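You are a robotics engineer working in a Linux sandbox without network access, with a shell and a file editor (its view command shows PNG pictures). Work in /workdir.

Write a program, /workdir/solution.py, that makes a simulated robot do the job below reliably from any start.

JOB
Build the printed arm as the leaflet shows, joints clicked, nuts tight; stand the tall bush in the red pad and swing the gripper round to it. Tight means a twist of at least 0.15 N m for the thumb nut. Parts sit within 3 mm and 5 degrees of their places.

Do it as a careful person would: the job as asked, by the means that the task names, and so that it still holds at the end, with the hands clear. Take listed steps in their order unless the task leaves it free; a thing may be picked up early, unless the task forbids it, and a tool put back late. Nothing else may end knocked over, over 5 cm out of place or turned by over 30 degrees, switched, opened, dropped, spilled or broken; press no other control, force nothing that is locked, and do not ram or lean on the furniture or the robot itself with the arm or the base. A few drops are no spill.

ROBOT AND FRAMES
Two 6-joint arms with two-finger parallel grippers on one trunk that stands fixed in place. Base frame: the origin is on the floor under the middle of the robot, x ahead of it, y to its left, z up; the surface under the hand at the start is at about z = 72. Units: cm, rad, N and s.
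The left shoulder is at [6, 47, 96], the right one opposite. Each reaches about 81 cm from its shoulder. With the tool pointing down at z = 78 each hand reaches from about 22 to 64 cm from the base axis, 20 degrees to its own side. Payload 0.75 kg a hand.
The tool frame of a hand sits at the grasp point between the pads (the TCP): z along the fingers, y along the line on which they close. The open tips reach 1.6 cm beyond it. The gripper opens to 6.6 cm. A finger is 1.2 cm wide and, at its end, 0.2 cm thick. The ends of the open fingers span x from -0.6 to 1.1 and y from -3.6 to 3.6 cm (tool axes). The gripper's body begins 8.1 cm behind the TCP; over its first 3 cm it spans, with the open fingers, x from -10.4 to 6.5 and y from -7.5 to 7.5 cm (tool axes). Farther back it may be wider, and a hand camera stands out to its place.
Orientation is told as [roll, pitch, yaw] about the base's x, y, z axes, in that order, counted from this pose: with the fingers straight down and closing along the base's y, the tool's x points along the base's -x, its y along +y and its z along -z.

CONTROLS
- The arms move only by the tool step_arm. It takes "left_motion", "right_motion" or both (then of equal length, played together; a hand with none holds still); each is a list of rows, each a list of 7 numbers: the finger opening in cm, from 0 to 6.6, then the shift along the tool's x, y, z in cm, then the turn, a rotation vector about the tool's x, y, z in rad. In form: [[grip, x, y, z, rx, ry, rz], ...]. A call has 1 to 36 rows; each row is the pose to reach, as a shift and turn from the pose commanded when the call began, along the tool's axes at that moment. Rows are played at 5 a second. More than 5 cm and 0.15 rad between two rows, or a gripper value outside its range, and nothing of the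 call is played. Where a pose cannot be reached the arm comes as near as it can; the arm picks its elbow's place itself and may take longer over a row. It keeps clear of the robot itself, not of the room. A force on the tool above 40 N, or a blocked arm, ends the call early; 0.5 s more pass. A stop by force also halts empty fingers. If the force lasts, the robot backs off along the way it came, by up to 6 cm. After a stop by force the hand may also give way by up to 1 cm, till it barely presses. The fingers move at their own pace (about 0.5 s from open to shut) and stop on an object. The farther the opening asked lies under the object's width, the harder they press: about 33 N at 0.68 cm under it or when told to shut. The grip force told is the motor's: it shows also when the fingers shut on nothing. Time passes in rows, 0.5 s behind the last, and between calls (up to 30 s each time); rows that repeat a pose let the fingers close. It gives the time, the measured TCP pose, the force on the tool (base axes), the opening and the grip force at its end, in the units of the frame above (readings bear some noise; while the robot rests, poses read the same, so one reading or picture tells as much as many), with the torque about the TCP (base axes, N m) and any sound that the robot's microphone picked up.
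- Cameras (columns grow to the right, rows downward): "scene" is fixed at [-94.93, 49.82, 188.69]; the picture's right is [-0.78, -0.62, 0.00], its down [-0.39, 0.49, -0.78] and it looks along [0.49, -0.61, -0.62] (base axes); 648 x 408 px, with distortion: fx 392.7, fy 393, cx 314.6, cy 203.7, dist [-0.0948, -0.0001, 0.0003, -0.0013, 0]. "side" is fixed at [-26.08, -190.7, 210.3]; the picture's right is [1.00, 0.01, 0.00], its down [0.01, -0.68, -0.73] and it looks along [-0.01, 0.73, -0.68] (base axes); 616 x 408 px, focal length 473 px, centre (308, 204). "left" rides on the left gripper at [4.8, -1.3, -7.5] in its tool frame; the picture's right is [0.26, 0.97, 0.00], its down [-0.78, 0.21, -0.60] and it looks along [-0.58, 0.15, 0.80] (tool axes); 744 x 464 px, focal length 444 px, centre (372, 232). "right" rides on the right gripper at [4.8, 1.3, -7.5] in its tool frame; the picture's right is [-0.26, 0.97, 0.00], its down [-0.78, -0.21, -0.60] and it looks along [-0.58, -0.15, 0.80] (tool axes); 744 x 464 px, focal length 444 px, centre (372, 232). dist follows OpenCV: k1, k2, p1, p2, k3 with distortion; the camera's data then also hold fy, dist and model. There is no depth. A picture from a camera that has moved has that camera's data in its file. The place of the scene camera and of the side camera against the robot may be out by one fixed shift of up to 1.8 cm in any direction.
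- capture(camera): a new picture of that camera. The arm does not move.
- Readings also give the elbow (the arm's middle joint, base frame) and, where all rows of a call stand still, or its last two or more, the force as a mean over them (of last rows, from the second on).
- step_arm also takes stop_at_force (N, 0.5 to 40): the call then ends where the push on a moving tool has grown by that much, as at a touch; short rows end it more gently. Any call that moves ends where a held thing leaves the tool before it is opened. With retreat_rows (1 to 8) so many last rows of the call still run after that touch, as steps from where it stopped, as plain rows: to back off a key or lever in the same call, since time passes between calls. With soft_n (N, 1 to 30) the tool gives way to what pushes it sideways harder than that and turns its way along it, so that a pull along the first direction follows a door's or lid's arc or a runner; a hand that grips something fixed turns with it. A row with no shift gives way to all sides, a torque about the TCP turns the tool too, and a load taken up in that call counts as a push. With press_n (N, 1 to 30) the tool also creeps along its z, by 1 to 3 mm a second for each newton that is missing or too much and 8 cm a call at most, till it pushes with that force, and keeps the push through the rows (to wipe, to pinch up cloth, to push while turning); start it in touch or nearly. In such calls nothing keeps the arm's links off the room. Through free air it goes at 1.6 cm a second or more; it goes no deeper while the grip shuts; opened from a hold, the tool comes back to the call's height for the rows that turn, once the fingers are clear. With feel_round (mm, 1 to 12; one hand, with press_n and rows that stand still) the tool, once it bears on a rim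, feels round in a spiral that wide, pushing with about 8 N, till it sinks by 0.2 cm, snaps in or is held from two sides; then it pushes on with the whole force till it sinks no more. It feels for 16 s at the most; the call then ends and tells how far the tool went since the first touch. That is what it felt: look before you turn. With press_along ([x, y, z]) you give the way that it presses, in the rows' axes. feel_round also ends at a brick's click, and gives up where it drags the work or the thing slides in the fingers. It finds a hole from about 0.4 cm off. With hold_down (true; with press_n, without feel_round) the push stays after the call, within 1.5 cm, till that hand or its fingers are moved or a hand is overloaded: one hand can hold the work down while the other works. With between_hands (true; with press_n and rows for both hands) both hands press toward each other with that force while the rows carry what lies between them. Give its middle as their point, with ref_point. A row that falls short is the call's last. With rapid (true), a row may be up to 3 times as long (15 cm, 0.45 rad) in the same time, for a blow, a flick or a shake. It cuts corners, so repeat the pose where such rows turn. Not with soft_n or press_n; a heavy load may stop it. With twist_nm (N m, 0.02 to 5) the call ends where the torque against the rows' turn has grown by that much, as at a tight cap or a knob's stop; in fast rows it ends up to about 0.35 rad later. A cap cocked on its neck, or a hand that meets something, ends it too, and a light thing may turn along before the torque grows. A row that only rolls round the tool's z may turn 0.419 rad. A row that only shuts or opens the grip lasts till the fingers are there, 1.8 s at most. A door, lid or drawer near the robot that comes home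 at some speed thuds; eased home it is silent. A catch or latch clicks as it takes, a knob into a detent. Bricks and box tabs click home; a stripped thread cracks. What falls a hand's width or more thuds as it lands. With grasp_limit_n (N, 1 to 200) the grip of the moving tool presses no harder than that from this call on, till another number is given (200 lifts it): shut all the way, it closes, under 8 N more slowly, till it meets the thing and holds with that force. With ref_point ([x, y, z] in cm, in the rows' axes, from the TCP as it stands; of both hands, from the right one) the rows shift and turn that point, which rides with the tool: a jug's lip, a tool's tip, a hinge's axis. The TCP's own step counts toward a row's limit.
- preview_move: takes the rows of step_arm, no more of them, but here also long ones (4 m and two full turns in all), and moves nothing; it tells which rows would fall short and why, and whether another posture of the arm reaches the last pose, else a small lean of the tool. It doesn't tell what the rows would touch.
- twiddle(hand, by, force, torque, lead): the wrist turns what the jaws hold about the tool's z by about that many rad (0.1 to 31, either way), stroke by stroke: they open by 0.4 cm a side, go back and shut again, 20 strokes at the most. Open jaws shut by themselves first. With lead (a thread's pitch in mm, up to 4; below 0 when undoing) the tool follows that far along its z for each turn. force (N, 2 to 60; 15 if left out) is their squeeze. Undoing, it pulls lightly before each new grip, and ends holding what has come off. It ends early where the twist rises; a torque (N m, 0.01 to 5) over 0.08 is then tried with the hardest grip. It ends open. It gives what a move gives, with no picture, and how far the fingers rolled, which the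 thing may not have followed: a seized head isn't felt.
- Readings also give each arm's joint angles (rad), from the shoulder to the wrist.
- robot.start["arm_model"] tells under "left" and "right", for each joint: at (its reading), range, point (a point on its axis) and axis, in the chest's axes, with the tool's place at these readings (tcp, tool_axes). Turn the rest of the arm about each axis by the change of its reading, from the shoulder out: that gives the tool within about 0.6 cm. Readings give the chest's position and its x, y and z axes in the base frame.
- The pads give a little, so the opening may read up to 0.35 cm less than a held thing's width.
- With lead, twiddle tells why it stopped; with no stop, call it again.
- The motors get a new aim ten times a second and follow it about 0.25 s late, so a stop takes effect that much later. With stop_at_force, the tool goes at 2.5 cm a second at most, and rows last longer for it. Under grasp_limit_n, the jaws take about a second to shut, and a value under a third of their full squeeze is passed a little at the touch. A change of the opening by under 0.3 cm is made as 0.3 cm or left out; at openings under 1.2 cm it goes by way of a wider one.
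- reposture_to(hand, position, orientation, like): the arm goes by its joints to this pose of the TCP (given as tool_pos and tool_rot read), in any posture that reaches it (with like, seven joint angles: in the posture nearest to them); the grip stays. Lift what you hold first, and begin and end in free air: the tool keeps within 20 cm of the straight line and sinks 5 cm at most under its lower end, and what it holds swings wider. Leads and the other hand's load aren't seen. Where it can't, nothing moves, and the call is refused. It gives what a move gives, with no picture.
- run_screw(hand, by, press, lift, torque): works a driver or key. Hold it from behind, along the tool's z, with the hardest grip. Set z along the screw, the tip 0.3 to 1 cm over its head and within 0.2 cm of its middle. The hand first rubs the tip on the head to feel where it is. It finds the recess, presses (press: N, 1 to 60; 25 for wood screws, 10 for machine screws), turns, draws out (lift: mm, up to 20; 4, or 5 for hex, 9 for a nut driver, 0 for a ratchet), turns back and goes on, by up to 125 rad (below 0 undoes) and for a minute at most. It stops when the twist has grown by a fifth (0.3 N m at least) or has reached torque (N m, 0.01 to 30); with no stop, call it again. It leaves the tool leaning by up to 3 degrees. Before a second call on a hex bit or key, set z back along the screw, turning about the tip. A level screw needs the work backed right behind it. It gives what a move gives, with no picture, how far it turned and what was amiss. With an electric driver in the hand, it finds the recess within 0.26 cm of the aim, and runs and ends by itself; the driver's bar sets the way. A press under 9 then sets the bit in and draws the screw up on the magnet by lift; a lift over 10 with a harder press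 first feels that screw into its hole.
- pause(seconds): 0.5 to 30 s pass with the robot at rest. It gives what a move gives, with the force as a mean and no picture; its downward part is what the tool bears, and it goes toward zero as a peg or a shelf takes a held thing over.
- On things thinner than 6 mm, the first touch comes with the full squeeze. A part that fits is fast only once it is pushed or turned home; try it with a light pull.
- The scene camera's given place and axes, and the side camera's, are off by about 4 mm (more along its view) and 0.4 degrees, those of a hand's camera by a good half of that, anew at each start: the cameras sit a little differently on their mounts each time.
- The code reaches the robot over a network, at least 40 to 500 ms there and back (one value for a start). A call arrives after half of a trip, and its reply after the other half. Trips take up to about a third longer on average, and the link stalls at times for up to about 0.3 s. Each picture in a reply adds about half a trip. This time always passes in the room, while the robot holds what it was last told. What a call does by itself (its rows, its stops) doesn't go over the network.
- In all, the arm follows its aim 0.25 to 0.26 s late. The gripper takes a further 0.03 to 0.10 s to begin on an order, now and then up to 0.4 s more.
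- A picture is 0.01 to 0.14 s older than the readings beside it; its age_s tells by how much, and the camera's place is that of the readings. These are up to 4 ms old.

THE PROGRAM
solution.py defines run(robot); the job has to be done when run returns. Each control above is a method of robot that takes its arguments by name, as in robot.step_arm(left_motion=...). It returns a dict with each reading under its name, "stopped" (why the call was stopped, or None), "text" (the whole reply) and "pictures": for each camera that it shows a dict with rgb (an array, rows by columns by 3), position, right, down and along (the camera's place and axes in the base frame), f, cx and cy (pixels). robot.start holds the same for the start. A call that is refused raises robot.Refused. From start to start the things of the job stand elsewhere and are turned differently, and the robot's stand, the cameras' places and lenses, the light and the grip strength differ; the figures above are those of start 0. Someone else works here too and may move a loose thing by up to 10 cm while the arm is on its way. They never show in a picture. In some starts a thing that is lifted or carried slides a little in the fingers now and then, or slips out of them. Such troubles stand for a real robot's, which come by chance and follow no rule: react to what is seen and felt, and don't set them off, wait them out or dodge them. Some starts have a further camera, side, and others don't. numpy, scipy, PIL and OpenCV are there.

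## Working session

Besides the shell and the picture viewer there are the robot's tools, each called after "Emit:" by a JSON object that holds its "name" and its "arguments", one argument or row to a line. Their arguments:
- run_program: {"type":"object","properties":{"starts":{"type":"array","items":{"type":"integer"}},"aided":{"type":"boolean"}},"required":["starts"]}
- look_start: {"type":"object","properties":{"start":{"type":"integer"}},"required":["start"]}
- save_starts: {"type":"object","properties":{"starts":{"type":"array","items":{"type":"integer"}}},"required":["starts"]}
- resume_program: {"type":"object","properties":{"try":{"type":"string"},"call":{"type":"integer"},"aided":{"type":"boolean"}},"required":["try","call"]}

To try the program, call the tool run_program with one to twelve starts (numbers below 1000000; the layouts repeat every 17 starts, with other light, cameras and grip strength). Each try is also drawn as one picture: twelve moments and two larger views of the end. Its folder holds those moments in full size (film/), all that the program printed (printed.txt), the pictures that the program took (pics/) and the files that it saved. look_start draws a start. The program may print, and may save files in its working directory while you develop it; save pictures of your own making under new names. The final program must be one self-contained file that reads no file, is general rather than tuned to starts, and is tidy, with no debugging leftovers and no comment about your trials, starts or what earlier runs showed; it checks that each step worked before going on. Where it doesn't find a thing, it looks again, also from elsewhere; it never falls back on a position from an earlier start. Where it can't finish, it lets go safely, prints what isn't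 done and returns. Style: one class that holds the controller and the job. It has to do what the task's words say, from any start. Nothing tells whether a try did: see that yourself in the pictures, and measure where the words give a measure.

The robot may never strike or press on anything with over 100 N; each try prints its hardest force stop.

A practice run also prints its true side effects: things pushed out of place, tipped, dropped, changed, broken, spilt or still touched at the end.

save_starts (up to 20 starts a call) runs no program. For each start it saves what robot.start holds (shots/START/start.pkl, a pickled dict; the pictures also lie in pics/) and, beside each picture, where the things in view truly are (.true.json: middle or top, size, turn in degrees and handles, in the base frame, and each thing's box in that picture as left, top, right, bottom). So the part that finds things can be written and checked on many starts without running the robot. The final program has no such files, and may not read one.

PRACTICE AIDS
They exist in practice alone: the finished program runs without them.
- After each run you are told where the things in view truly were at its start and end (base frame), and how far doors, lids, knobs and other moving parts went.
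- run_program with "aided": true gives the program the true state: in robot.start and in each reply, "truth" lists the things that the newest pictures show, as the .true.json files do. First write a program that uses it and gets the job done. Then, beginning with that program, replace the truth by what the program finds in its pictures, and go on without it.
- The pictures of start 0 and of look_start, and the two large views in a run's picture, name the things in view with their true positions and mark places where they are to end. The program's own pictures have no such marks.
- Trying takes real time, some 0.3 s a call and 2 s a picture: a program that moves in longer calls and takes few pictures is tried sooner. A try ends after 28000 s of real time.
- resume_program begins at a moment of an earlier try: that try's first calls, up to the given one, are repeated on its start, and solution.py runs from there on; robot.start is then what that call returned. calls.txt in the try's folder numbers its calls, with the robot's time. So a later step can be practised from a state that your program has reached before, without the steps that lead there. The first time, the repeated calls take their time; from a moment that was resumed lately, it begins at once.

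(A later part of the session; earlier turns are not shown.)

```bash
cd /workdir; cat src/p2.py
```

```text
# ------------------------------------------------------------------ the robot

UPPER_ARM, FOREARM, HAND, ELBOW_SET = 30.594, 30.0, 19.97, 0.1974
TIP = np.array([0.34, 0.0, 1.61])
LOWEST = np.array([-2.9, -1.7, 0.42, -2.95, 0.2, -2.95])
HIGHEST = np.array([2.9, 1.15, 3.0, 2.95, 2.1, 2.95])
ARM_ERRORS = np.r_[np.full(6, 0.035), 0, 0.025, 0.025, 0.02, 0.02, 0]
WANDER = np.array([0.2, 0.2, 0.2, 0.01, 0.01, 0.01])
MOUNT = np.array([0.14, 0.14, 0.3, 0.004, 0.004, 0.004])
FRICTION = np.array([0.0025, 0.012, 0.007, 0.0015, 0.002, 0.002])
STIFFNESS = np.array([7500, 28000, 28000, 4500, 8000, 1000])
DROOP = np.array([0, -0.008, -0.003, 0, -0.004, 0])
TRAVEL = np.array([1, 1, 1, 0.6, 0.6, 0.6])
JAW_HULLS = [block((-0.15, 0.83), (0, 0.25), [1.61]) + block((-2.25, 2.05), (0.56, 2.72), [-4.3]),
             block((-2.25, 2.3), (0.5, 2.7), [-4.3]) + block((-2.9, 2.8), (0.5, 2.9), (-5.2, -8.1))]
JAW_LINES = [((-0.14, 0, 1.614), (0.83, 0, 1.614)), ((-0.14, 0, 1.614), (-1.784, 0.441, -3)),
             ((0.83, 0.25, 1.614), (1.778, 2.179, -3))]
PLATFORM = solid(hulls=[block((10, 21), (-64, 64), (74, 84))])
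LINK = solid(hulls=[block((-3.2, 3.2), (-3.2, 3.2), (-FOREARM, 3.2))])


def spins(angles, axis):
    poses = np.tile(HERE, (len(angles), 1, 1))
    poses[:, :3, :3] = Rotation.from_rotvec(np.outer(angles, axis)).as_matrix()
    return poses


def chain(shoulder, joints):
    """For a stack of joint angles, the frames behind each of the six joints, and the tool's."""
    q = np.atleast_2d(joints).T
    waist = shift(*shoulder) @ spins(q[0], Z)
    upper = waist @ spins(q[1] + ELBOW_SET, Y)
    elbow = upper @ shift(z=UPPER_ARM) @ spins(q[2] - ELBOW_SET, Y)
    fore = elbow @ shift(z=FOREARM) @ spins(q[3], Z)
    wrist = fore @ spins(q[4], Y)
    hand = wrist @ spins(q[5], Z)
    return waist, upper, elbow, fore, wrist, hand, hand @ shift(z=HAND)


def forward(shoulder, joints):
    return chain(shoulder, joints)[-1][0]


def jacobian(shoulder, joints):
    """The twist in the base frame for a turn of each joint, as columns."""
    frames = [pose[0] for pose in chain(shoulder, joints)]
    axes = [pose[:3, column] for pose, column in zip(frames, (2, 1, 1, 2, 1, 2))]
    return np.array([np.r_[np.cross(pose[:3, 3], axis), axis] for pose, axis in zip(frames, axes)]).T


def levers(shoulder, joints):
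    """How hard the hand's weight pulls on each joint, from -1 to 1."""
    columns = jacobian(shoulder, joints)
    middle = carry(forward(shoulder, joints), -10 * Z)
    return (columns[2] + np.cross(columns[3:].T, middle)[:, 2]) / [60, 60, 40, 10, 10, 10]


def tool_reading(reply, hand):
    pose = shift(*reply[hand + "_tool_pos"])
    pose[:3, :3] = Rotation.from_euler("xyz", reply[hand + "_tool_rot"]).as_matrix() * [-1, 1, -1]
    return pose


def joint_reading(reply, hand):
    side = -1 if hand == "left" else 1
    return np.delete(reply[hand + "_joint angles"], 2) * [side, 1, 1, side, 1, side]


def densify(corners, step):
    """Joint angles along straight lines through corners."""
    corners = np.array(corners)
    legs = [np.linspace(a, b, 2 + int(norm((b - a) * TRAVEL) / step))[1:] for a, b in zip(corners, corners[1:])]
    return np.concatenate([corners[:1], *legs])


def backward(shoulder, pose, like=None):
    """The joint angles for a pose of the tool, with the wrist bent the way it is in like."""
    x, y, z = pose[:3, 3] - HAND * pose[:3, 2] - shoulder
    span = np.clip(norm([x, y, z]), 10, UPPER_ARM + FOREARM - 1e-3)
    lean, waist = np.arctan2(np.hypot(x, y), z), np.arctan2(y, x)
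    upper = lean - np.arccos((UPPER_ARM ** 2 + span ** 2 - FOREARM ** 2) / (2 * UPPER_ARM * span))
    fore = lean + np.arccos((FOREARM ** 2 + span ** 2 - UPPER_ARM ** 2) / (2 * FOREARM * span))
    rest = (turn(waist * Z) @ turn(fore * Y))[:3, :3].T @ pose[:3, :3]
    wrist = np.array([bearing(rest[:, 2]), np.arccos(np.clip(rest[2, 2], -1, 1)), np.arctan2(rest[2, 1], -rest[2, 0])])
    if like is not None:
        both = [like[3:] + wrap(angles - like[3:]) for angles in (wrist, wrist * [1, -1, 1] + [PI, 0, PI])]
        wrist = min(both, key=lambda angles: norm(angles - like[3:]))
    return np.r_[waist, upper - ELBOW_SET, fore - upper + ELBOW_SET, wrist]


def along(shoulder, poses, like):
    """The joint angles for a path of poses that starts near like."""
    path = [like]
    for pose in poses:
        path.append(backward(shoulder, pose, path[-1]))
    return np.array(path[1:])


def slack(joints):
    """How far the nearest joint is from its limit, from full stretch or from a straight wrist."""
    return min(np.min(joints - LOWEST), np.min(HIGHEST - joints))


def pointing(azimuth, tilt, roll=0.0):
    """The tool's axes when it leans from straight down toward an azimuth; unrolled, the camera is below."""
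    return turn(azimuth * Z) @ turn((PI - tilt) * Y) @ turn(roll * Z)


def parked(hand):
    side = 1 if hand == "left" else -1
    return shift(36, 30 * side, 104) @ pointing(-0.5 * side, 0.35)


@lru_cache(maxsize=None)
def jaws(opening):
    both = [np.array([1, side, 1]) for side in (1, -1)]
    lines = [(*(np.add(line, Y * opening / 2) * mirror), -Z) for line in JAW_LINES for mirror in both]
    return solid(hulls=[np.add(hull, Y * opening / 2) * mirror for hull in JAW_HULLS for mirror in both], marks=lines)


@lru_cache(maxsize=None)
def palm(hand):
    side = 1.3 if hand == "right" else -1.3
    bracket = [(x, y, z) for x, z in ((-9, -9.4), (-10.6, -11.8), (-6, -15), (-2, -14.6), (-2, -12)) for y in (-3, 3)]
    return solid(hulls=[block((-2.4, 2.4), (-7.5, 7.5), (-10.4, -7.9)), block((-3.2, 3.2), (-3.2, 3.2), (-20, -10)),
                        block((2.4, 6.5), (side - 1.2, side + 1.2), (-9.5, -7.2)), bracket])


# ------------------------------------------------------------------ the things

SNAP = 25
ON_TABLE = np.array([1.5, 1.5, 0.02, 0.003, 0.003, 0.3])
GOOD = 0.3
FRONT = turn(X * PI / 2)
PAD = (7.13, -11.71)


def pegs(level):
    return [(disc(-0.9, 0, 0.5), level, level + 1.13), (disc(1.0, 0, 0.35), level, level + 1.13)]


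def link(root, end, x, y, peg):
    return solid([(rounded((0, 0, root), (x, y, end)), 0, 1.2), (disc(x, y, 0.49, 0.31), 1.2, peg)],
                 [(disc(0, 0, 0.525, 0.33), level, side) for level, side in ((1.2, 1), (0, -1))])


def bracket_walls():
    spans = [((1.9, 3.1), (-2.6, -2.0), 5.4), ((1.9, 3.1), (-1.44, 2.6), 5.4),
             ((2.55, 3.1), (-2.0, -1.44), 5.4), ((1.9, 2.55), (-2.0, -1.44), 3.6)]
    return [(box(*sorted(np.multiply(xs, side)), *ys), 0, top) for xs, ys, top in spans for side in (1, -1)]


def kind(body, colours, count=1, rests=(HERE,), round_=False, sighted=0.95, filled=0.85, bare=0.85, score=0.48):
    """A sort of thing: its colour (or points for each of its colours), the ways in which it can
    rest on the table, and the share of it that has to be in sight for it to be recognised."""
    if isinstance(colours, str):
        inner = np.concatenate([0.65 * piece + 0.35 * piece.mean(0) for piece in body.pieces if np.ptp(piece, axis=0).min() > 0.9])
        colours = {colours: thin(inner, 24)}
    colours = {colour: np.array(points, float) for colour, points in colours.items()}
    return Record(body=body, colours=colours, spot=next(iter(colours.values())).mean(0),
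                  step=np.clip(body.radius / 20, 0.25, 1.0), count=count, rests=rests, round=round_, sighted=sighted, filled=filled, bare=bare, score=score)


def kind_of(name):
    return name.rstrip(" 12")


CORNERS = list(product((-7.5, 4.6), (-2.8, 2.8)))
NUT = solid([(disc(0, 0, 1.07), 0.4, 1.4), (disc(0, 0, 0.8), 0, 0.4)], [(disc(0, 0, 0.32), 1.4, 1)])
KINDS = {
    "stand": kind(solid(
        [(box(-9, 6, -3.85, 3.85), -1.53, -1), (box(-9, 6, -3.85, 3.85), -11.95, -11.43),
         (disc(*PAD, 1.9), -11.6, -11.17), (rounded((*PAD, 2.2), (4.67, -3.18, 1.24)), -11.95, -11.6),
         (disc(0, 0, 1.72), -8.9, -4.35)],
        [(disc(*PAD, 1.165), -11.17, 1)] + [(disc(x, y, 0.41), -0.95, 1) for x, y in CORNERS],
        [(disc(0, 0, 1.85), -4.35, -1.53)] + [(disc(x, y, 0.8), -11.43, -1.53) for x, y in CORNERS]),
        {"red": np.c_[disc(*PAD, 1.55)[::2], np.full(10, -11.17)],
         "metal": [(6.3, -8.7, -11.6), (5.6, -6, -11.6), *block((-6, -2, 3), (-2, 2), [-1])]},
        rests=[shift(z=11.95)], sighted=0.6, bare=0.55, score=0.45),
    "hub": kind(solid(
        [(rounded((3.7, 0, 1), (0, 0, 2.3), (-3.7, 0, 1), (0, -1e-4, 2.3)), -0.82, 0.1),
         (disc(3.7, 0, 0.25), 0.1, 2.2), (disc(-3.7, 0, 0.25), 0.1, 2.2), (disc(0, -1.75, 0.25), 0.1, 0.97)]),
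        {"metal": block((-2, 2), (-0.5, 0.5), [0])}, score=0.35),
    "leaflet": kind(solid(
        hulls=[block((-18.8, 18.8), (0, 18.7), [0]) + block((-18.8, 18.8), [13], [26.6])],
        marks=[((-18.8, 0, 0), (18.8, 0, 0), -Y)] + [((x, 0, 0), (x, 6.5, 13.3), -Y) for x in (-18.8, 18.8)]),
        {"table": block(np.linspace(-16, 16, 9), [-1], [0]), "grey": block(np.linspace(-17.5, 17.5, 11), [0.3], [0.6])},
        sighted=0.15, bare=0.7, score=0.65),
    "foot": kind(solid(
        [(box(-4.85, 4.85, -2.26, 2.26, 1.3), 0, 1.2), *pegs(1.2)],
        [(hole, level, side) for hole in (disc(3.7, 0, 0.335), disc(-3.7, 0, 0.335), disc(0, -1.75, 0.3))
         for level, side in ((1.2, 1), (0, -1))]), "cream"),
    "column": kind(solid(
        [(box(-1.9, 1.9, -1.2, 1.2), 0, 8), *pegs(8)], [(disc(-0.9, 0, 0.53), 0, -1), (disc(1, 0, 0.38), 0, -1)]), "cream"),
    "bracket": kind(solid(
        [(box(-1.9, 1.9, -2.6, 2.6), 0, 1.76), *bracket_walls(),
         (disc(2.5, 0.42, 0.25), 5.4, 7.25), (disc(-2.5, 0.42, 0.25), 5.4, 7.25)],
        [(disc(-0.9, -0.57, 0.53), 0, -1), (disc(1, -0.57, 0.38), 0, -1)]), "cream", score=0.43),
    "motor": kind(solid(
        [(disc(0, 0, 1.85), -2.85, 0, FRONT), (disc(0, 0, 1.72), -6.83, -2.85, FRONT),
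         (box(-2.5, 2.5, 0.1, 1.85), 0, 0.5, FRONT), (box(-1.85, 1.85, -1.8, 0.1), 0, 0.5, FRONT),
         (disc(0, 0, 0.79), 0.5, 1.49, FRONT), (disc(0, 0, 0.49, 0.31), 1.49, 2.54, FRONT)]),
        {"brass": block((-0.3, 0.3), [-1.2], [0.3]), "metal": block((-1, 1), (1, 3.5, 6), [0])},
        rests=[shift(z=1.88) @ turn(-0.025 * X)], filled=0.65, score=0.4),
    "clamp": kind(solid(
        [(box(-3.4, 3.4, -1.09, 1.09, 0.6), 0, 1)],
        [(disc(x, 0, 0.365), level, side) for x in (2.5, -2.5) for level, side in ((1, 1), (0, -1))]), "blue"),
    "brass nut": kind(NUT, "brass", 2, round_=True, score=0.45),
    "black nut": kind(NUT, "black", 2, round_=True, score=0.42),
    "upper arm": kind(link(2.0, 1.4, 9.5, -2, 3.12), "cream"),
    "forearm": kind(link(1.5, 1.2, 2.5, -12.2, 2.2), "cream"),
    "cap": kind(solid([(disc(0, 0, 1.2), 0, 1.32)]), "blue", round_=True),
    "body": kind(solid(
        [(rounded((0, 0, 1.2), (-2.5, -1.4, 0.39), (-2.5, -2.6, 0.39), (2.5, -2.6, 0.39), (2.5, -1.4, 0.39)), 0, 1.2),
         (disc(2.1, -2, 0.39, 0.2), 1.2, 2.22), (disc(-2.1, -2, 0.39, 0.2), 1.2, 2.22)],
        [(disc(0, 0, 0.525, 0.33), level, side) for level, side in ((1.2, 1), (0, -1))]), "orange"),
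    "finger": kind(solid(
        [(rounded((0, 0, 0.79), (-0.2, -6.24, 0.15), (0.2, -6.24, 0.15)), 0, 1.2)],
        [(disc(0, 0, 0.43, 0.235), level, side) for level, side in ((1.2, 1), (0, -1))]), "black", 2),
    "bush": kind(solid([(disc(0, 0, 1.055), 0, 3.58)], [(disc(0, 0, 0.615), 3.58, 1)]), "grey", round_=True),
}
HUB_START, HUB_RANGE = turn(0.262 * Z), 1.31

# Where a thing can be gripped: x, y, the height of the fingertips' lowest corner, the direction in
# which the jaws close (None: any), the width, a cost, and a turn of the whole grip about the y axis.
HANDLES = {
    "foot": [(0, 0, 0.25, PI / 2, 4.52, 0), (-0.9, 0, 1.4, None, 1.0, 2)],
    "column": [(0, 0, 5.6, PI / 2, 2.4, 0), (0, 0, 5.6, 0, 3.8, 0.2), (-0.9, 0, 8.2, None, 1.0, 3),
               (0, 0, 2.5, 0, 3.8, 3), (0, 0, 2.5, PI / 2, 2.4, 3)],
    "bracket": [(0, 0, 0.3, PI / 2, 5.2, 0), (2.5, 0, 3.6, 0, 1.2, 2), (-2.5, 0, 3.6, 0, 1.2, 2),
                (2.5, 0.42, 5.9, None, 0.5, 4), (-2.5, 0.42, 5.9, None, 0.5, 4)],
    "motor": [(0, 1.9, -0.9, 0, 3.7, 3, n * PI / 4) for n in range(8)] + [(0, y, -0.9, 0, 3.44, 3, a) for y in (3.45, 3.9) for a in (-0.3, 0, 0.3)]
    + [(0, 6.1, -0.9, 0, 3.44, 0, a) for a in (-1.57, -1.3, 1.3, 1.57)],
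    "clamp": [(0, 0, 0.18, PI / 2, 2.18, 0)] + [(x, 0, low, PI / 2, 2.18, 4) for x in (-2.4, 2.4) for low in (0.18, 0.6)],
    "brass nut": [(0, 0, 0.4, None, 2.14, 0)],
    "black nut": [(0, 0, 0.4, None, 2.14, 0)],
    "upper arm": [(0, 0, 0.2, 1.363, 4.0, 0), (9.5, -2, 1.6, None, 0.9, 4)],
    "forearm": [(0, 0, 0.2, 0.202, 3.0, 0)],
    "cap": [(0, 0, 0.25, None, 2.4, 0)],
    "body": [(0, -0.9, 0.2, PI / 2, 4.2, 0), (0, -2, 0.2, 0, 5.78, 3)],
    "finger": [(0, 0, 0.2, 0, 1.58, 0)],
    "bush": [(0, 0, 1.8, None, 2.11, 0)],
}

# The leaflet's steps: a part, what it goes on, its seat there, how far above the seat it comes free,
# the hardest push that it gets, and the heights and directions in which it is slid over sharp ledges.
STEPS = [Record(kind=kind_, parent=parent, seat=seat, free=free, push=push, ledges=ledges) for kind_, parent, seat, free, push, *ledges in [
    ("foot", "hub", shift(0, 0, 0.2), 2.15, 10),
    ("brass nut", "foot", shift(3.7, 0, 1.2), 1.15, 5),
    ("brass nut", "foot", shift(-3.7, 0, 1.2), 1.15, 5),
    ("column", "foot", shift(0, 0, 1.2), 1.3, SNAP),
    ("bracket", "column", shift(0, 0.57, 8), 1.3, SNAP),
    ("motor", "bracket", shift(0, -1.47, 3.6), 3.7, 10, (3.6, X), (1.7, -Y)),
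    ("clamp", "bracket", shift(0, 0.42, 5.45), 1.95, 10),
    ("black nut", "bracket", shift(2.5, 0.42, 6.45), 0.95, 5),
    ("black nut", "bracket", shift(-2.5, 0.42, 6.45), 0.95, 5),
    ("upper arm", "motor", shift(0, -1.5, 0) @ FRONT, 1.2, SNAP),
    ("forearm", "upper arm", shift(9.5, -2, 1.2), 2.1, SNAP),
    ("cap", "upper arm", shift(9.5, -2, 2.4), 0.9, SNAP),
    ("body", "forearm", shift(2.5, -12.2, 1.2), 1.2, SNAP),
    ("finger", "body", shift(2.1, -2, 1.2), 1.2, SNAP),
    ("finger", "body", shift(-2.1, -2, 1.2), 1.2, SNAP),
    ("bush", "stand", shift(*PAD, -11.6), 0.45, 2),
]]
PINCH = np.array([0.34, 0, 1.1])


def pinching(point, azimuth, tilt, roll=0.0, low=0.45):
    """The tool's pose for a grip in which the fingertips' lowest corner is so far above a point."""
    return shift(*point) @ shift(z=low + 0.5 * (np.cos(tilt) + np.sin(tilt))) @ pointing(azimuth, tilt, roll) @ shift(*-PINCH)


@lru_cache(maxsize=None)
def grasps_of(kind_):
    """The ways to hold a thing, each with the tool's pose in the thing's frame."""
    body, found = KINDS[kind_].body, []
    for x, y, low, closing, width, cost, *rolled in HANDLES[kind_]:
        azimuths = np.arange(18) * PI / 9 if closing is None else (closing + PI / 2, closing - PI / 2)
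        ways = list(product(azimuths, np.radians([0, 10, 20, 28, 35, 42, 48, 55, 62, 70, 80]), (0, PI)))
        poses = turn(sum(rolled) * Y) @ np.array([pinching((x, y, 0), *way, low) for way in ways])
        clear = gaps(jaws(round(width + 0.3, 1)), poses, body, 0.1) > 0.06
        clear &= np.minimum(gaps(palm("left"), poses, body, 0.7), gaps(palm("right"), poses, body, 0.7)) > 0.6
        found += [Record(pose=pose, width=width, cost=cost, tilt=tilt, roll=roll, opening=min(OPEN, width + 1.4))
                  for pose, (_, tilt, roll), good in zip(poses, ways, clear) if good]
    return found


def apart(lefts, rights):
    """For each pair of grasps of the left and of the right hand, the room that the two have to spare."""
    room = np.full((len(lefts), len(rights)), np.inf)
    for (n, left), (width, opening) in product(enumerate(lefts), {(right.width, right.opening) for right in rights}):
        alike = [m for m, right in enumerate(rights) if right.width == width]
        poses = inverse(left.pose) @ np.array([rights[m].pose for m in alike])
        pairs = [(jaws(opening), jaws(left.opening), 0.25), (jaws(width), jaws(left.width), 0.25), (palm("right"), palm("left"), 3),
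                 (jaws(opening), palm("left"), 1.5), (palm("right"), jaws(left.opening), 1.5)]
        room[n, alike] = np.min([gaps(first, poses, second, least + 1) - least for first, second, least in pairs], 0)
    return room


def twins(kind_):
    """The turns after which a thing looks the same."""
    count = 18 if KINDS[kind_].round else 2 if kind_ == "clamp" else 1
    return [turn(2 * PI * n / count * Z) for n in range(count)]


NAMES = [f"{name} {n + 1}" if sort.count > 1 else name for name, sort in KINDS.items() for n in range(sort.count)]
# The spots on the table that the left camera surveys, with the hand's azimuth and tilt; the right mirrors them.
SURVEY = [(44, 3, 0.3, 0.1), (33, 8, 0, -0.1), (33, 26, 0, -0.1), (48, 28, 0, 0), (50, 16, 0, 0.05), (60, 14, 0.6, 0.15)]
APPROACH, HOVER, REGRASP = 6.0, 2.0, 3.0
THREAD, PITCH, TWIST, LEAN, DRAG, NUT_OPENING = 0.62, 0.08, 0.13, 25.0, 0.35, 3.0
```

```bash
cd /workdir; cat src/p4.py src/p5.py
```

```text
    # -------------------------------------------------------------- moving

    def listen(self, reply):
        self.snaps += any(sound in reply["text"] for sound in ("snap", "click"))
        return reply

    def take(self, reply):
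        for hand, arm in self.arms.items():
            self.moved(hand, tool_reading(reply, hand), joint_reading(reply, hand))
            arm.opening = max(0.0, reply[hand + "_grip_width"])
        return self.listen(reply)

    def lead(self, hand):
        """How far the command of each joint lies ahead of its reading."""
        arm = self.arms[hand]
        return backward(arm.shoulder, arm.aim, arm.joints) - arm.joints

    def play(self, hand, poses, grip=None, touching=False, **options):
        """Commands the tool through poses.

        way tells to which side of its friction each joint is loaded, and rest is the lead of its
        command that would hold it in the middle.
        """
        arm = self.arms[hand]
        grips = np.broadcast_to(arm.grip if grip is None else grip, len(poses))
        rows = [[float(g), *map(float, twist_of(inverse(arm.aim) @ pose))] for g, pose in zip(grips, poses)]
        for step in np.diff(along(arm.shoulder, [arm.aim, *poses], arm.joints), axis=0):
            arm.way = np.clip(arm.way + step / FRICTION, -1, 1)
        reply = self.take(self.robot.step_arm(**{hand + "_motion": rows}, **options))
        arm.grip, arm.aim = grips[-1], poses[-1]
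        astray = norm(tool_reading(reply, hand)[:3, 3] - arm.aim[:3, 3]) > 6 and not touching and not reply["stopped"]
        if reply["stopped"] or astray:
            arm.aim, arm.rest, arm.way = tool_reading(reply, hand), DROOP, np.clip(-DROOP / FRICTION, -1, 1)
        elif not touching:
            arm.rest = np.clip(self.lead(hand) - arm.way * FRICTION, DROOP - 0.035, DROOP + 0.035)
        for name in self.held(hand):
            if "left the tool" in reply["text"] or arm.opening < max(arm.width - 0.6, 0.15):
                self.attach(name, "table")
                self.nodes[name].lost = self.nodes[name].fallen = True
                raise Setback(f"the {kind_of(name)} slipped out of the {hand} hand")
        if astray:
            raise Setback(f"the {hand} arm didn't get where it was sent")
        return reply

    def follow(self, hand, corners, pace=1.0, grip=None, **options):
        """Commands the joints along straight lines through corners, starting and ending gently."""
        arm = self.arms[hand]
        path = densify([backward(arm.shoulder, arm.aim, arm.joints), *corners], 0.02)
        poses = chain(arm.shoulder, path)[-1]
        steps = np.array([twist_of(step) for step in inverse(poses[:-1]) @ poses[1:]])
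        cost = np.max([norm(steps[:, :3], axis=1) / 4, norm(steps[:, 3:], axis=1) / 0.125,
                       np.abs(np.diff(path, axis=0)).max(1) / 0.2], 0)
        cost = np.r_[0, np.cumsum(cost + 1e-9)] / pace
        count = int(cost[-1] + min(2, 3 * cost[-1])) + 1
        speeds = np.minimum(np.minimum(np.arange(count) + 1, count - np.arange(count)), 3)
        marks = cost[-1] * np.cumsum(speeds) / speeds.sum()
        poses = chain(arm.shoulder, np.array([np.interp(marks, cost, angles) for angles in path.T]).T)[-1]
        if grip is not None and grip != arm.grip:
            poses = np.r_[[arm.aim], poses]
        for part in np.array_split(poses, 1 + (len(poses) - 1) // 35):
            reply = self.play(hand, part, grip, **options)
            if reply["stopped"]:
                break
        return reply

    def reading_for(self, hand, joints):
        return joints - self.bend(hand, joints - self.bend(hand, joints))

    def obstacles(self, skip=()):
        """The things that no hand holds."""
        names = [name for name in self.things() if name not in skip and self.root(name) not in self.arms]
        return [(PLATFORM, HERE)] + [(self.nodes[name].kind.body, self.pose(name)) for name in names]

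    def held(self, hand):
        return [name for name in self.things() if self.nodes[name].parent == hand]

    def load(self, hand):
        """What a hand holds, with its pose in the tool's frame."""
        return [(self.nodes[name].kind.body, self.between(hand, name)) for name in self.held(hand)]

    def room(self, hand, joints, obstacles, opening=None, load=(), enough=2.5):
        """For a stack of true joint angles, the arm's least distance from the table and from obstacles."""
        frames = chain(self.arms[hand].shoulder, joints)
        opening = self.arms[hand].opening if opening is None else opening
        parts = [(jaws(round(opening, 1)), frames[-1], 0.0), (palm(hand), frames[-1], 0.6), (LINK, frames[3], 1.0)]
        room = np.full(len(frames[0]), enough)
        for body, poses, spare in parts + [(body, frames[-1] @ held, 0.0) for body, held in load]:
            room = np.minimum(room, carry(poses, body.corners)[..., 2].min(1) - TABLE - spare)
            middles = carry(poses, [body.centre])[:, 0]
            for other, place in obstacles:
                if norm(middles - carry(place, other.centre), axis=1).min() < body.radius + other.radius + enough:
                    room = np.minimum(room, gaps(body, inverse(place) @ poses, other, enough + spare) - spare)
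        return room

    def other_arm(self, hand):
        other = OTHER[hand]
        return self.arm_bodies(other) + [(body, self.pose(other) @ held) for body, held in self.load(other)]

    def route(self, hand, goal, opening):
        """Corners of a free way to true joint angles, or None."""
        shoulder, start = self.arms[hand].shoulder, self.joints(hand)
        obstacles, load = self.obstacles() + self.other_arm(hand), self.load(hand)
        ends = [forward(shoulder, joints) for joints in (start, goal)]
        least = self.room(hand, np.array([start, goal]), obstacles, opening, load)

        @lru_cache(maxsize=None)
        def free(first, last, slope):
            path = densify([first, last], 0.04)
            places = chain(shoulder, path)[-1][:, :3, 3]
            needed = [room - 0.2 + slope * norm(places - end[:3, 3], axis=1) for room, end in zip(least, ends)]
            return np.all(self.room(hand, path, obstacles, opening, load) >= np.minimum(np.min(needed, 0), 11 * slope))

        def exits(pose, joints, slope):
            away = [shift(z=rise) @ pose @ shift(z=-back) for rise, back in ((0, 7), (7, 0), (8, 8), (16, 5), (24, 12), (12, 18))]
            away += [shift(*6 * unit(np.array(way))) @ pose for way in product((-1, 0, 1), (-1, 0, 1), (0.2, 1)) if slope < 0.2]
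            return [joints] + [q for q in (backward(shoulder, pose, joints) for pose in away) if slack(q) > 0]

        high = [[], [backward(shoulder, parked(hand))], [(start + goal) / 2 + [0, -0.45, 0.1, 0, 0, 0]]]
        for slope in (0.2, 0.12, 0.06):
            ways = [[start, a, *via, b, goal] for a in exits(ends[0], start, slope) for b in exits(ends[1], goal, slope) for via in high]
            for way in sorted(ways, key=lambda way: norm(np.diff(way, axis=0) * TRAVEL, axis=1).sum()):
                legs = list(zip(map(tuple, way), map(tuple, way[1:])))
                if all(free(*leg, slope) for leg in (legs[0], legs[-1], *legs[1:-1])):
                    return way[1:]

    def make_way(self, hand, poses):
        """Parks the other arm if it is near any of these poses."""
        joints = np.array([backward(self.arms[hand].shoulder, pose) for pose in poses])
        others = self.other_arm(hand)
        if np.any(self.room(hand, joints, others, OPEN, enough=4) < self.room(hand, joints, [], OPEN, enough=4)):
            self.travel(OTHER[hand], parked(OTHER[hand]), insist=False)

    def travel(self, hand, pose, grip=None, insist=True):
        """Goes to a pose by a free way; arrives within a centimetre or so."""
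        arm = self.arms[hand]
        goal, opening = backward(arm.shoulder, pose), arm.opening if grip is None else max(grip, arm.opening)
        way = self.route(hand, goal, opening)
        if way is None and insist:
            self.travel(OTHER[hand], parked(OTHER[hand]), insist=False)
            way = self.route(hand, goal, opening)
        if way is None:
            raise Setback(f"no free way for the {hand} arm")
        last = [corner for corner in [self.joints(hand), *way] if norm(corner - goal) > 1e-6][-1:] or [goal]
        corners = [self.reading_for(hand, corner) + DROOP for corner in way]
        corners[-1] = corners[-1] + FRICTION * np.clip((goal - last[0]) / 0.02, -1, 1)
        if self.follow(hand, corners, grip=grip)["stopped"]:
            raise Setback(f"the {hand} arm was stopped on its way")
        arm.aim = blend(arm.aim, forward(arm.shoulder, arm.joints + DROOP + arm.way * FRICTION), 0.4)
        arm.rest = self.lead(hand) - arm.way * FRICTION

    def facing(self, hand, point, distance_, axes, row=120):
        """The tool's pose, with these axes, from which a point shows in a row of the picture."""
        ray = carry(self.nodes[hand + " camera"].local, distance_ * unit(np.array([0, (row - 232) / 444, 1])))
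        return shift(*(point - carry(axes, ray))) @ axes

    def stride(self, hand, steps, pace, grip=None, push=None, **options):
        """Turns the joints by steps, with the command of each ahead by its friction.

        push is a force and its point, for a tool that bears on something on its way.
        """
        arm, corners = self.arms[hand], []
        at, way = arm.joints + arm.rest, arm.way
        for step in steps:
            step = step * ((step * way > 0) | (np.abs(step) > 0.0008))
            way = np.where(step != 0, np.sign(step), way)
            lead = way * FRICTION + (self.strain(hand, at + self.bend(hand, at), *push) if push else 0)
            corners += [at + lead, at + step + lead]
            at = at + step
        return self.follow(hand, corners + [at] * bool(push), pace, grip, touching=bool(push), **options)

    def strain(self, hand, joints, force, point):
        """The lead of each joint's command that makes the tool push with a force at a point."""
        return jacobian(self.arms[hand].shoulder, joints).T @ np.r_[force, np.cross(point, force)] / STIFFNESS

    def glide(self, hand, pose, pace=0.4, grip=None, **options):
        """Goes straight to a nearby pose."""
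        now, joints = self.pose(hand), self.joints(hand)
        miss = twist_of(inverse(now) @ pose)
        count = 1 + int(norm(miss[:3]) / 1.5 + norm(miss[3:]) / 0.15)
        path = along(self.arms[hand].shoulder, [blend(now, pose, n / count) for n in range(count + 1)], joints)
        return self.stride(hand, np.diff(path, axis=0), pace, grip, **options)

    def nudge(self, hand, pose, point):
        """A small step toward a pose, most exact at a point; shoulder and elbow aren't reversed for a trifle."""
        arm, at, weights = self.arms[hand], shift(*point), np.array([1, 1, 1, 7, 7, 7])
        miss = np.r_[weights * twist_of(inverse(at) @ pose @ inverse(self.pose(hand)) @ at), np.zeros(6)]
        rates = np.r_[weights[:, None] * (adjoint(inverse(at)) @ jacobian(arm.shoulder, self.joints(hand))), 2 * np.eye(6)]
        stiff = np.sign(arm.way) * [0, 1, 1, 0, 0, 0]
        step = lsq_linear(rates, miss, (np.where(stiff > 0, 0, -1), np.where(stiff < 0, 0, 1)))
        if step.cost > 0.03:
            step = lsq_linear(rates, miss)
        return self.stride(hand, [step.x], 0.2)

    def advance(self, hand, goal, point, axis, till=0.0, patience=4):
        """Steps along an axis that ends at a goal of the tool, till so far from it; False where it stalls.

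        The point, in the tool's frame, is the one to keep on the line.
        """
        arm, stalls, nearest = self.arms[hand], 0, np.inf
        for _ in range(40):
            miss = carry(goal, point) - carry(self.pose(hand), point)
            left, stalls = miss @ axis, stalls + 1
            if left < nearest - 0.08:
                stalls, nearest, rest = 0, left, arm.rest
            self.trace(hand, left, miss - left * axis)
            if left < till + 0.06 or stalls >= patience:
                break
            wanted = max(till, left - 0.3) * axis + 0.3 * (miss - left * axis)
            if self.nudge(hand, shift(*-wanted) @ goal, carry(self.pose(hand), point))["stopped"]:
                return False
        arm.rest = rest
        return left < till + 0.06

    def trace(self, *values):
        pass

    def grip(self, hand, opening):
        return self.play(hand, [self.arms[hand].aim] * 2, opening)

    def bear(self, hand, pose, force, point, pace=0.15, **options):
        """Aims for a pose while the tool, which touches something at a point, pushes on it with a force."""
        arm, joints = self.arms[hand], self.joints(hand)
        goal, lead = arm.joints + backward(arm.shoulder, pose, joints) - joints, self.strain(hand, joints, force, point)
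        return self.follow(hand, [goal + arm.rest + lead + np.clip(lead, -FRICTION, FRICTION)], pace, touching=True, **options)

    # -------------------------------------------------------------- finding things

    def missing(self):
        return [name for name in NAMES if name not in self.things() and name not in self.gone]

    def scan(self, view):
        """Tracks what a picture shows, and searches it for what is missing."""
        if not self.arms[view.hand].calibrated:
            self.calibrate(view)
        self.study(view, ["stand"])
        if "stand" not in self.nodes:
            self.search(view, ["stand"])
        if "stand" in self.nodes and self.missing():
            self.search(view, self.missing())

    def survey(self, wanted, thorough=False):
        """Looks over the table till the wanted things are found, each round from other sides."""
        for lap, swing in enumerate((0, 0.5, -0.4)):
            for hand, side in (("right", -1), ("left", 1)):
                for x, y, azimuth, tilt in SURVEY:
                    if not set(wanted) & set(self.missing()) and (lap or not thorough):
                        return
                    pose = self.facing(hand, np.array([x, side * y, TABLE]), 36, pointing(-side * (azimuth + swing), tilt))
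                    if self.ease(hand, [pose])[0] < np.inf:
                        self.travel(hand, pose, OPEN)
                        self.scan(self.snap(hand))
                self.travel(hand, parked(hand))
        if set(wanted) & set(self.missing()):
            raise RuntimeError("not found: " + ", ".join(sorted(set(wanted) & set(self.missing()))))

    # -------------------------------------------------------------- planning

    def ease(self, hand, poses, opening=OPEN, obstacles=None, least=1.5, spare=0.02):
        """A cost for each pose of the tool; infinite where it is out of reach or without the least room."""
        shoulder, obstacles = self.arms[hand].shoulder, self.obstacles() if obstacles is None else obstacles
        poses = np.array(poses)
        reached = norm(carry(poses, [-HAND * Z])[:, 0] - shoulder, axis=1) < UPPER_ARM + FOREARM
        joints, costs = np.zeros((len(poses), 6)), np.full(len(poses), np.inf)
        for n in np.flatnonzero(reached):
            joints[n] = backward(shoulder, poses[n])
            left = slack(joints[n] - self.state[self.arms[hand].errors][:6])
            if left > spare:
                costs[n] = 0.25 / (left + 0.1)
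        good = np.flatnonzero(costs < np.inf)
        if len(good):
            room = self.room(hand, joints[good], obstacles, opening)
            costs[good] += np.where(room > least, 0.6 / np.maximum(room, 0.01), np.inf)
        return costs

    def ease_at_work(self, hand, tools, opening, obstacles, away):
        """Like ease, for a hand whose fingertips have to come very near things; away are the poses that it comes from."""
        costs = np.zeros(len(tools))
        for weight, poses, least in ((0.2, tools, 0.05), (0.8, tools @ shift(z=-1.3), 0.3), (0.3, away, 0.3)):
            good = costs < np.inf
            if good.any():
                costs[good] += weight * self.ease(hand, poses[good], opening, obstacles, least)
        return costs

    def pick_costs(self, hand, name, poses, which=None):
        """The cost of gripping a thing that lies at each of some poses, in each way or in some."""
        grasps, poses = grasps_of(kind_of(name)), np.array(poses)
        grasps = grasps if which is None else [grasps[n] for n in which]
        obstacles, costs = self.obstacles([name]), np.zeros((len(poses), len(grasps)))
        for opening in {grasp.opening for grasp in grasps}:
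            alike = [n for n, grasp in enumerate(grasps) if grasp.opening == opening]
            tools = (poses[:, None] @ np.array([grasps[n].pose for n in alike])).reshape(-1, 4, 4)
            costs[:, alike] = self.ease_at_work(hand, tools, opening, obstacles, tools @ shift(z=-APPROACH)).reshape(len(poses), -1)
        return costs + [0.5 * grasp.cost + 0.1 * grasp.roll for grasp in grasps]

    def seat_costs(self, hand, name, seat, free):
        """For each way to hold a thing, the least cost of seating it, and the seat's turn for that."""
        grasps, turns = grasps_of(kind_of(name)), twins(kind_of(name))
        obstacles, up = self.obstacles([name]), seat[:3, 2]
        costs = np.zeros((len(grasps), len(turns)))
        for width in {grasp.width for grasp in grasps}:
            which = [n for n, grasp in enumerate(grasps) if grasp.width == width]
            tools = np.array([seat @ twin @ grasps[n].pose for n in which for twin in turns])
            _, first, again = np.unique(tools.round(3) + 0.0, axis=0, return_index=True, return_inverse=True)
            cost = self.ease_at_work(hand, tools[first], width + 0.4, obstacles, shift(*(free + HOVER) * up) @ tools[first])
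            costs[which] = cost[again.ravel()].reshape(len(which), -1)
        costs += np.array([np.inf if grasp.cost >= 3 else grasp.cost + 0.3 * grasp.roll for grasp in grasps])[:, None]
        return costs.min(1), [turns[n] for n in costs.argmin(1)]

    def outlook(self, hand, name, others):
        """A pose from which a hand's camera best tells how a thing stands to others."""
        poses = {thing: self.pose(thing) for thing in (name, *others)}
        point = poses[name][:3, 3]
        radial = bearing(point - self.arms[hand].shoulder)
        tools = np.array([self.facing(hand, point, reach, pointing(radial + swing, tilt, roll), 190)
                          for swing in np.linspace(-1.5, 1.5, 11) for reach in (16, 22)
                          for tilt, roll in ((0.15, 0), (0.5, 0), (0.85, 0), (1.0, PI), (1.45, PI))])
        costs = self.ease(hand, tools, least=2.2)
        good = np.flatnonzero(costs < np.inf)
        joints = np.array([backward(self.arms[hand].shoulder, tools[n]) for n in good]).reshape(-1, 6)
        good = good[self.room(hand, joints, self.other_arm(hand), OPEN, enough=4.5) > 4] if len(good) else good
        prior = inverse(self.doubt_between(others[0], name) + 1e-8 * np.eye(6))
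        view, best = self.arms[hand].view, (np.inf, None)
        for n in good:
            camera, infos = tools[n] @ self.nodes[hand + " camera"].local, []
            for thing, pose in poses.items():
                seen = inverse(camera) @ pose
                edges = self.shown(view, self.nodes[thing].kind.body, seen, self.blockers(camera, hand, thing), 120)
                axes = adjoint(inverse(pose) @ poses[name])
                info = information(seen, edges, edge_terms(view, seen, edges)[2], 0.5)[0] if len(edges) > 12 else 0 * prior
                infos.append(axes.T @ info @ axes + np.eye(6))
            doubt = inverse(0.3 * prior + inverse(inverse(infos[0]) + inverse(sum(infos[1:]))))
            cost = np.sqrt(np.diag(doubt) @ [1, 1, 0.3, 2, 2, 4]) + 0.004 * costs[n]
            best = min(best, (cost, n), key=lambda entry: entry[0])
        return None if best[1] is None else tools[best[1]]

    # -------------------------------------------------------------- taking things up

    def confirm(self, hand, name):
        """Whether a thing is seen where it was; a thing that looks much alike both ways round is tried both ways."""
        view, node = self.snap(hand), self.nodes[name]
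        if kind_of(name) in ("foot", "column", "bracket"):
            results = [self.track(view, name, [0.1, 0.1, 0, 0, 0, 0.03], start) for start in (HERE, turn(PI * Z))]
            if all(results) and results[1].score > results[0].score + 0.01:
                self.put(name, "table", self.between("table", name) @ turn(PI * Z), ON_TABLE / [5, 5, 1, 1, 1, 5])
        score = self.study(view, [name]).get(name, 0)
        if score < 0.8 * node.kind.score:
            node.lost = True
            self.search(view, self.missing())
            return False
        return True

    def close_on(self, hand, name, grasp):
        """From in front of a thing, moves in and shuts the jaws on it."""
        arm = self.arms[hand]
        self.glide(hand, self.pose(name) @ grasp.pose @ shift(z=-1.6), grip=grasp.opening)
        if self.look(hand, [name]).get(name, 1) < 0.2 and self.loose(name) or self.nodes[name].lost:
            self.nodes[name].lost = True
            raise Setback(f"the {kind_of(name)} is gone from its place")
        tool = self.pose(name) @ grasp.pose
        self.advance(hand, tool, PINCH, tool[:3, 2], patience=2)
        self.grip(hand, 0)
        if abs(arm.opening - grasp.width + 0.15) > 0.4:
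            self.grip(hand, grasp.opening)
            self.glide(hand, self.pose(hand) @ shift(z=-APPROACH))
            self.loosen(name, ON_TABLE / [4, 4, 1, 1, 1, 2])
            raise Setback(f"the jaws missed the {kind_of(name)}")

    def hold(self, hand, name, grasp):
        """Takes in that a thing is now held in a grasp."""
        self.arms[hand].width, self.nodes[name].score = self.arms[hand].opening, 0.0
        self.attach(name, hand)
        pinch = grasp.pose @ shift(*PINCH)
        self.shake(name, pinch, [0.08, 0.3, 0.08, 0.05, 0.04, 0.05])
        rows = adjoint(inverse(pinch))[[1, 3, 5]] / [[0.04], [0.02], [0.02]]
        self.learn(hand, name, inverse(grasp.pose), rows.T @ rows)

    def pick(self, hand, name, grasp):
        tool = self.pose(name) @ grasp.pose
        self.make_way(hand, [tool, tool @ shift(z=-APPROACH)])
        self.travel(hand, tool @ shift(z=-APPROACH), OPEN)
        if not self.confirm(hand, name) or norm(self.pose(name) @ grasp.pose - tool) > 1.5:
            raise Setback(f"the {kind_of(name)} has been moved")
        self.close_on(hand, name, grasp)
        self.hold(hand, name, grasp)
        self.glide(hand, shift(z=3) @ self.pose(hand))
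        self.check_hold(hand, name)

    def take_over(self, hand, name, grasp, pose):
        """Has the other hand bring a thing to a pose in the air, and takes it from there."""
        giver = OTHER[hand]
        self.travel(hand, parked(hand), OPEN)
        self.travel(giver, pose @ self.between(name, giver))
        self.check_hold(giver, name)
        self.travel(hand, self.pose(name) @ grasp.pose @ shift(z=-APPROACH), insist=False)
        self.look(hand, [name])
        self.close_on(hand, name, grasp)
        self.hold(hand, name, grasp)
        self.grip(giver, min(OPEN, self.arms[giver].opening + 1.4))
        self.glide(giver, self.pose(giver) @ shift(z=-APPROACH))
        self.check_hold(hand, name)
        self.look(giver, [name])

    def shake(self, name, pinch, sigmas):
        """Takes in that a held thing may have shifted; pinch is the frame of the grip in the thing's."""
        slot, axes = self.nodes[name].slot, adjoint(pinch)
        self.doubt[slot, slot] += axes * np.square(sigmas) @ axes.T

    def check_hold(self, hand, name):
        """Looks where a held thing sits in the jaws now."""
        view, node, pinch = self.snap(hand), self.nodes[name], self.between(name, hand) @ shift(*PINCH)
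        self.shake(name, pinch, [0.03, 0.01, 0.03, 0.004, 0.015, 0.004])
        result = self.track(view, name)
        if result and result.score < max(0.85 * node.score, 0.75 * node.kind.score):
            self.shake(name, pinch, [0.25, 0.02, 0.25, 0.02, 0.12, 0.02])
        node.score = self.study(view, [name]).get(name, 0)
```

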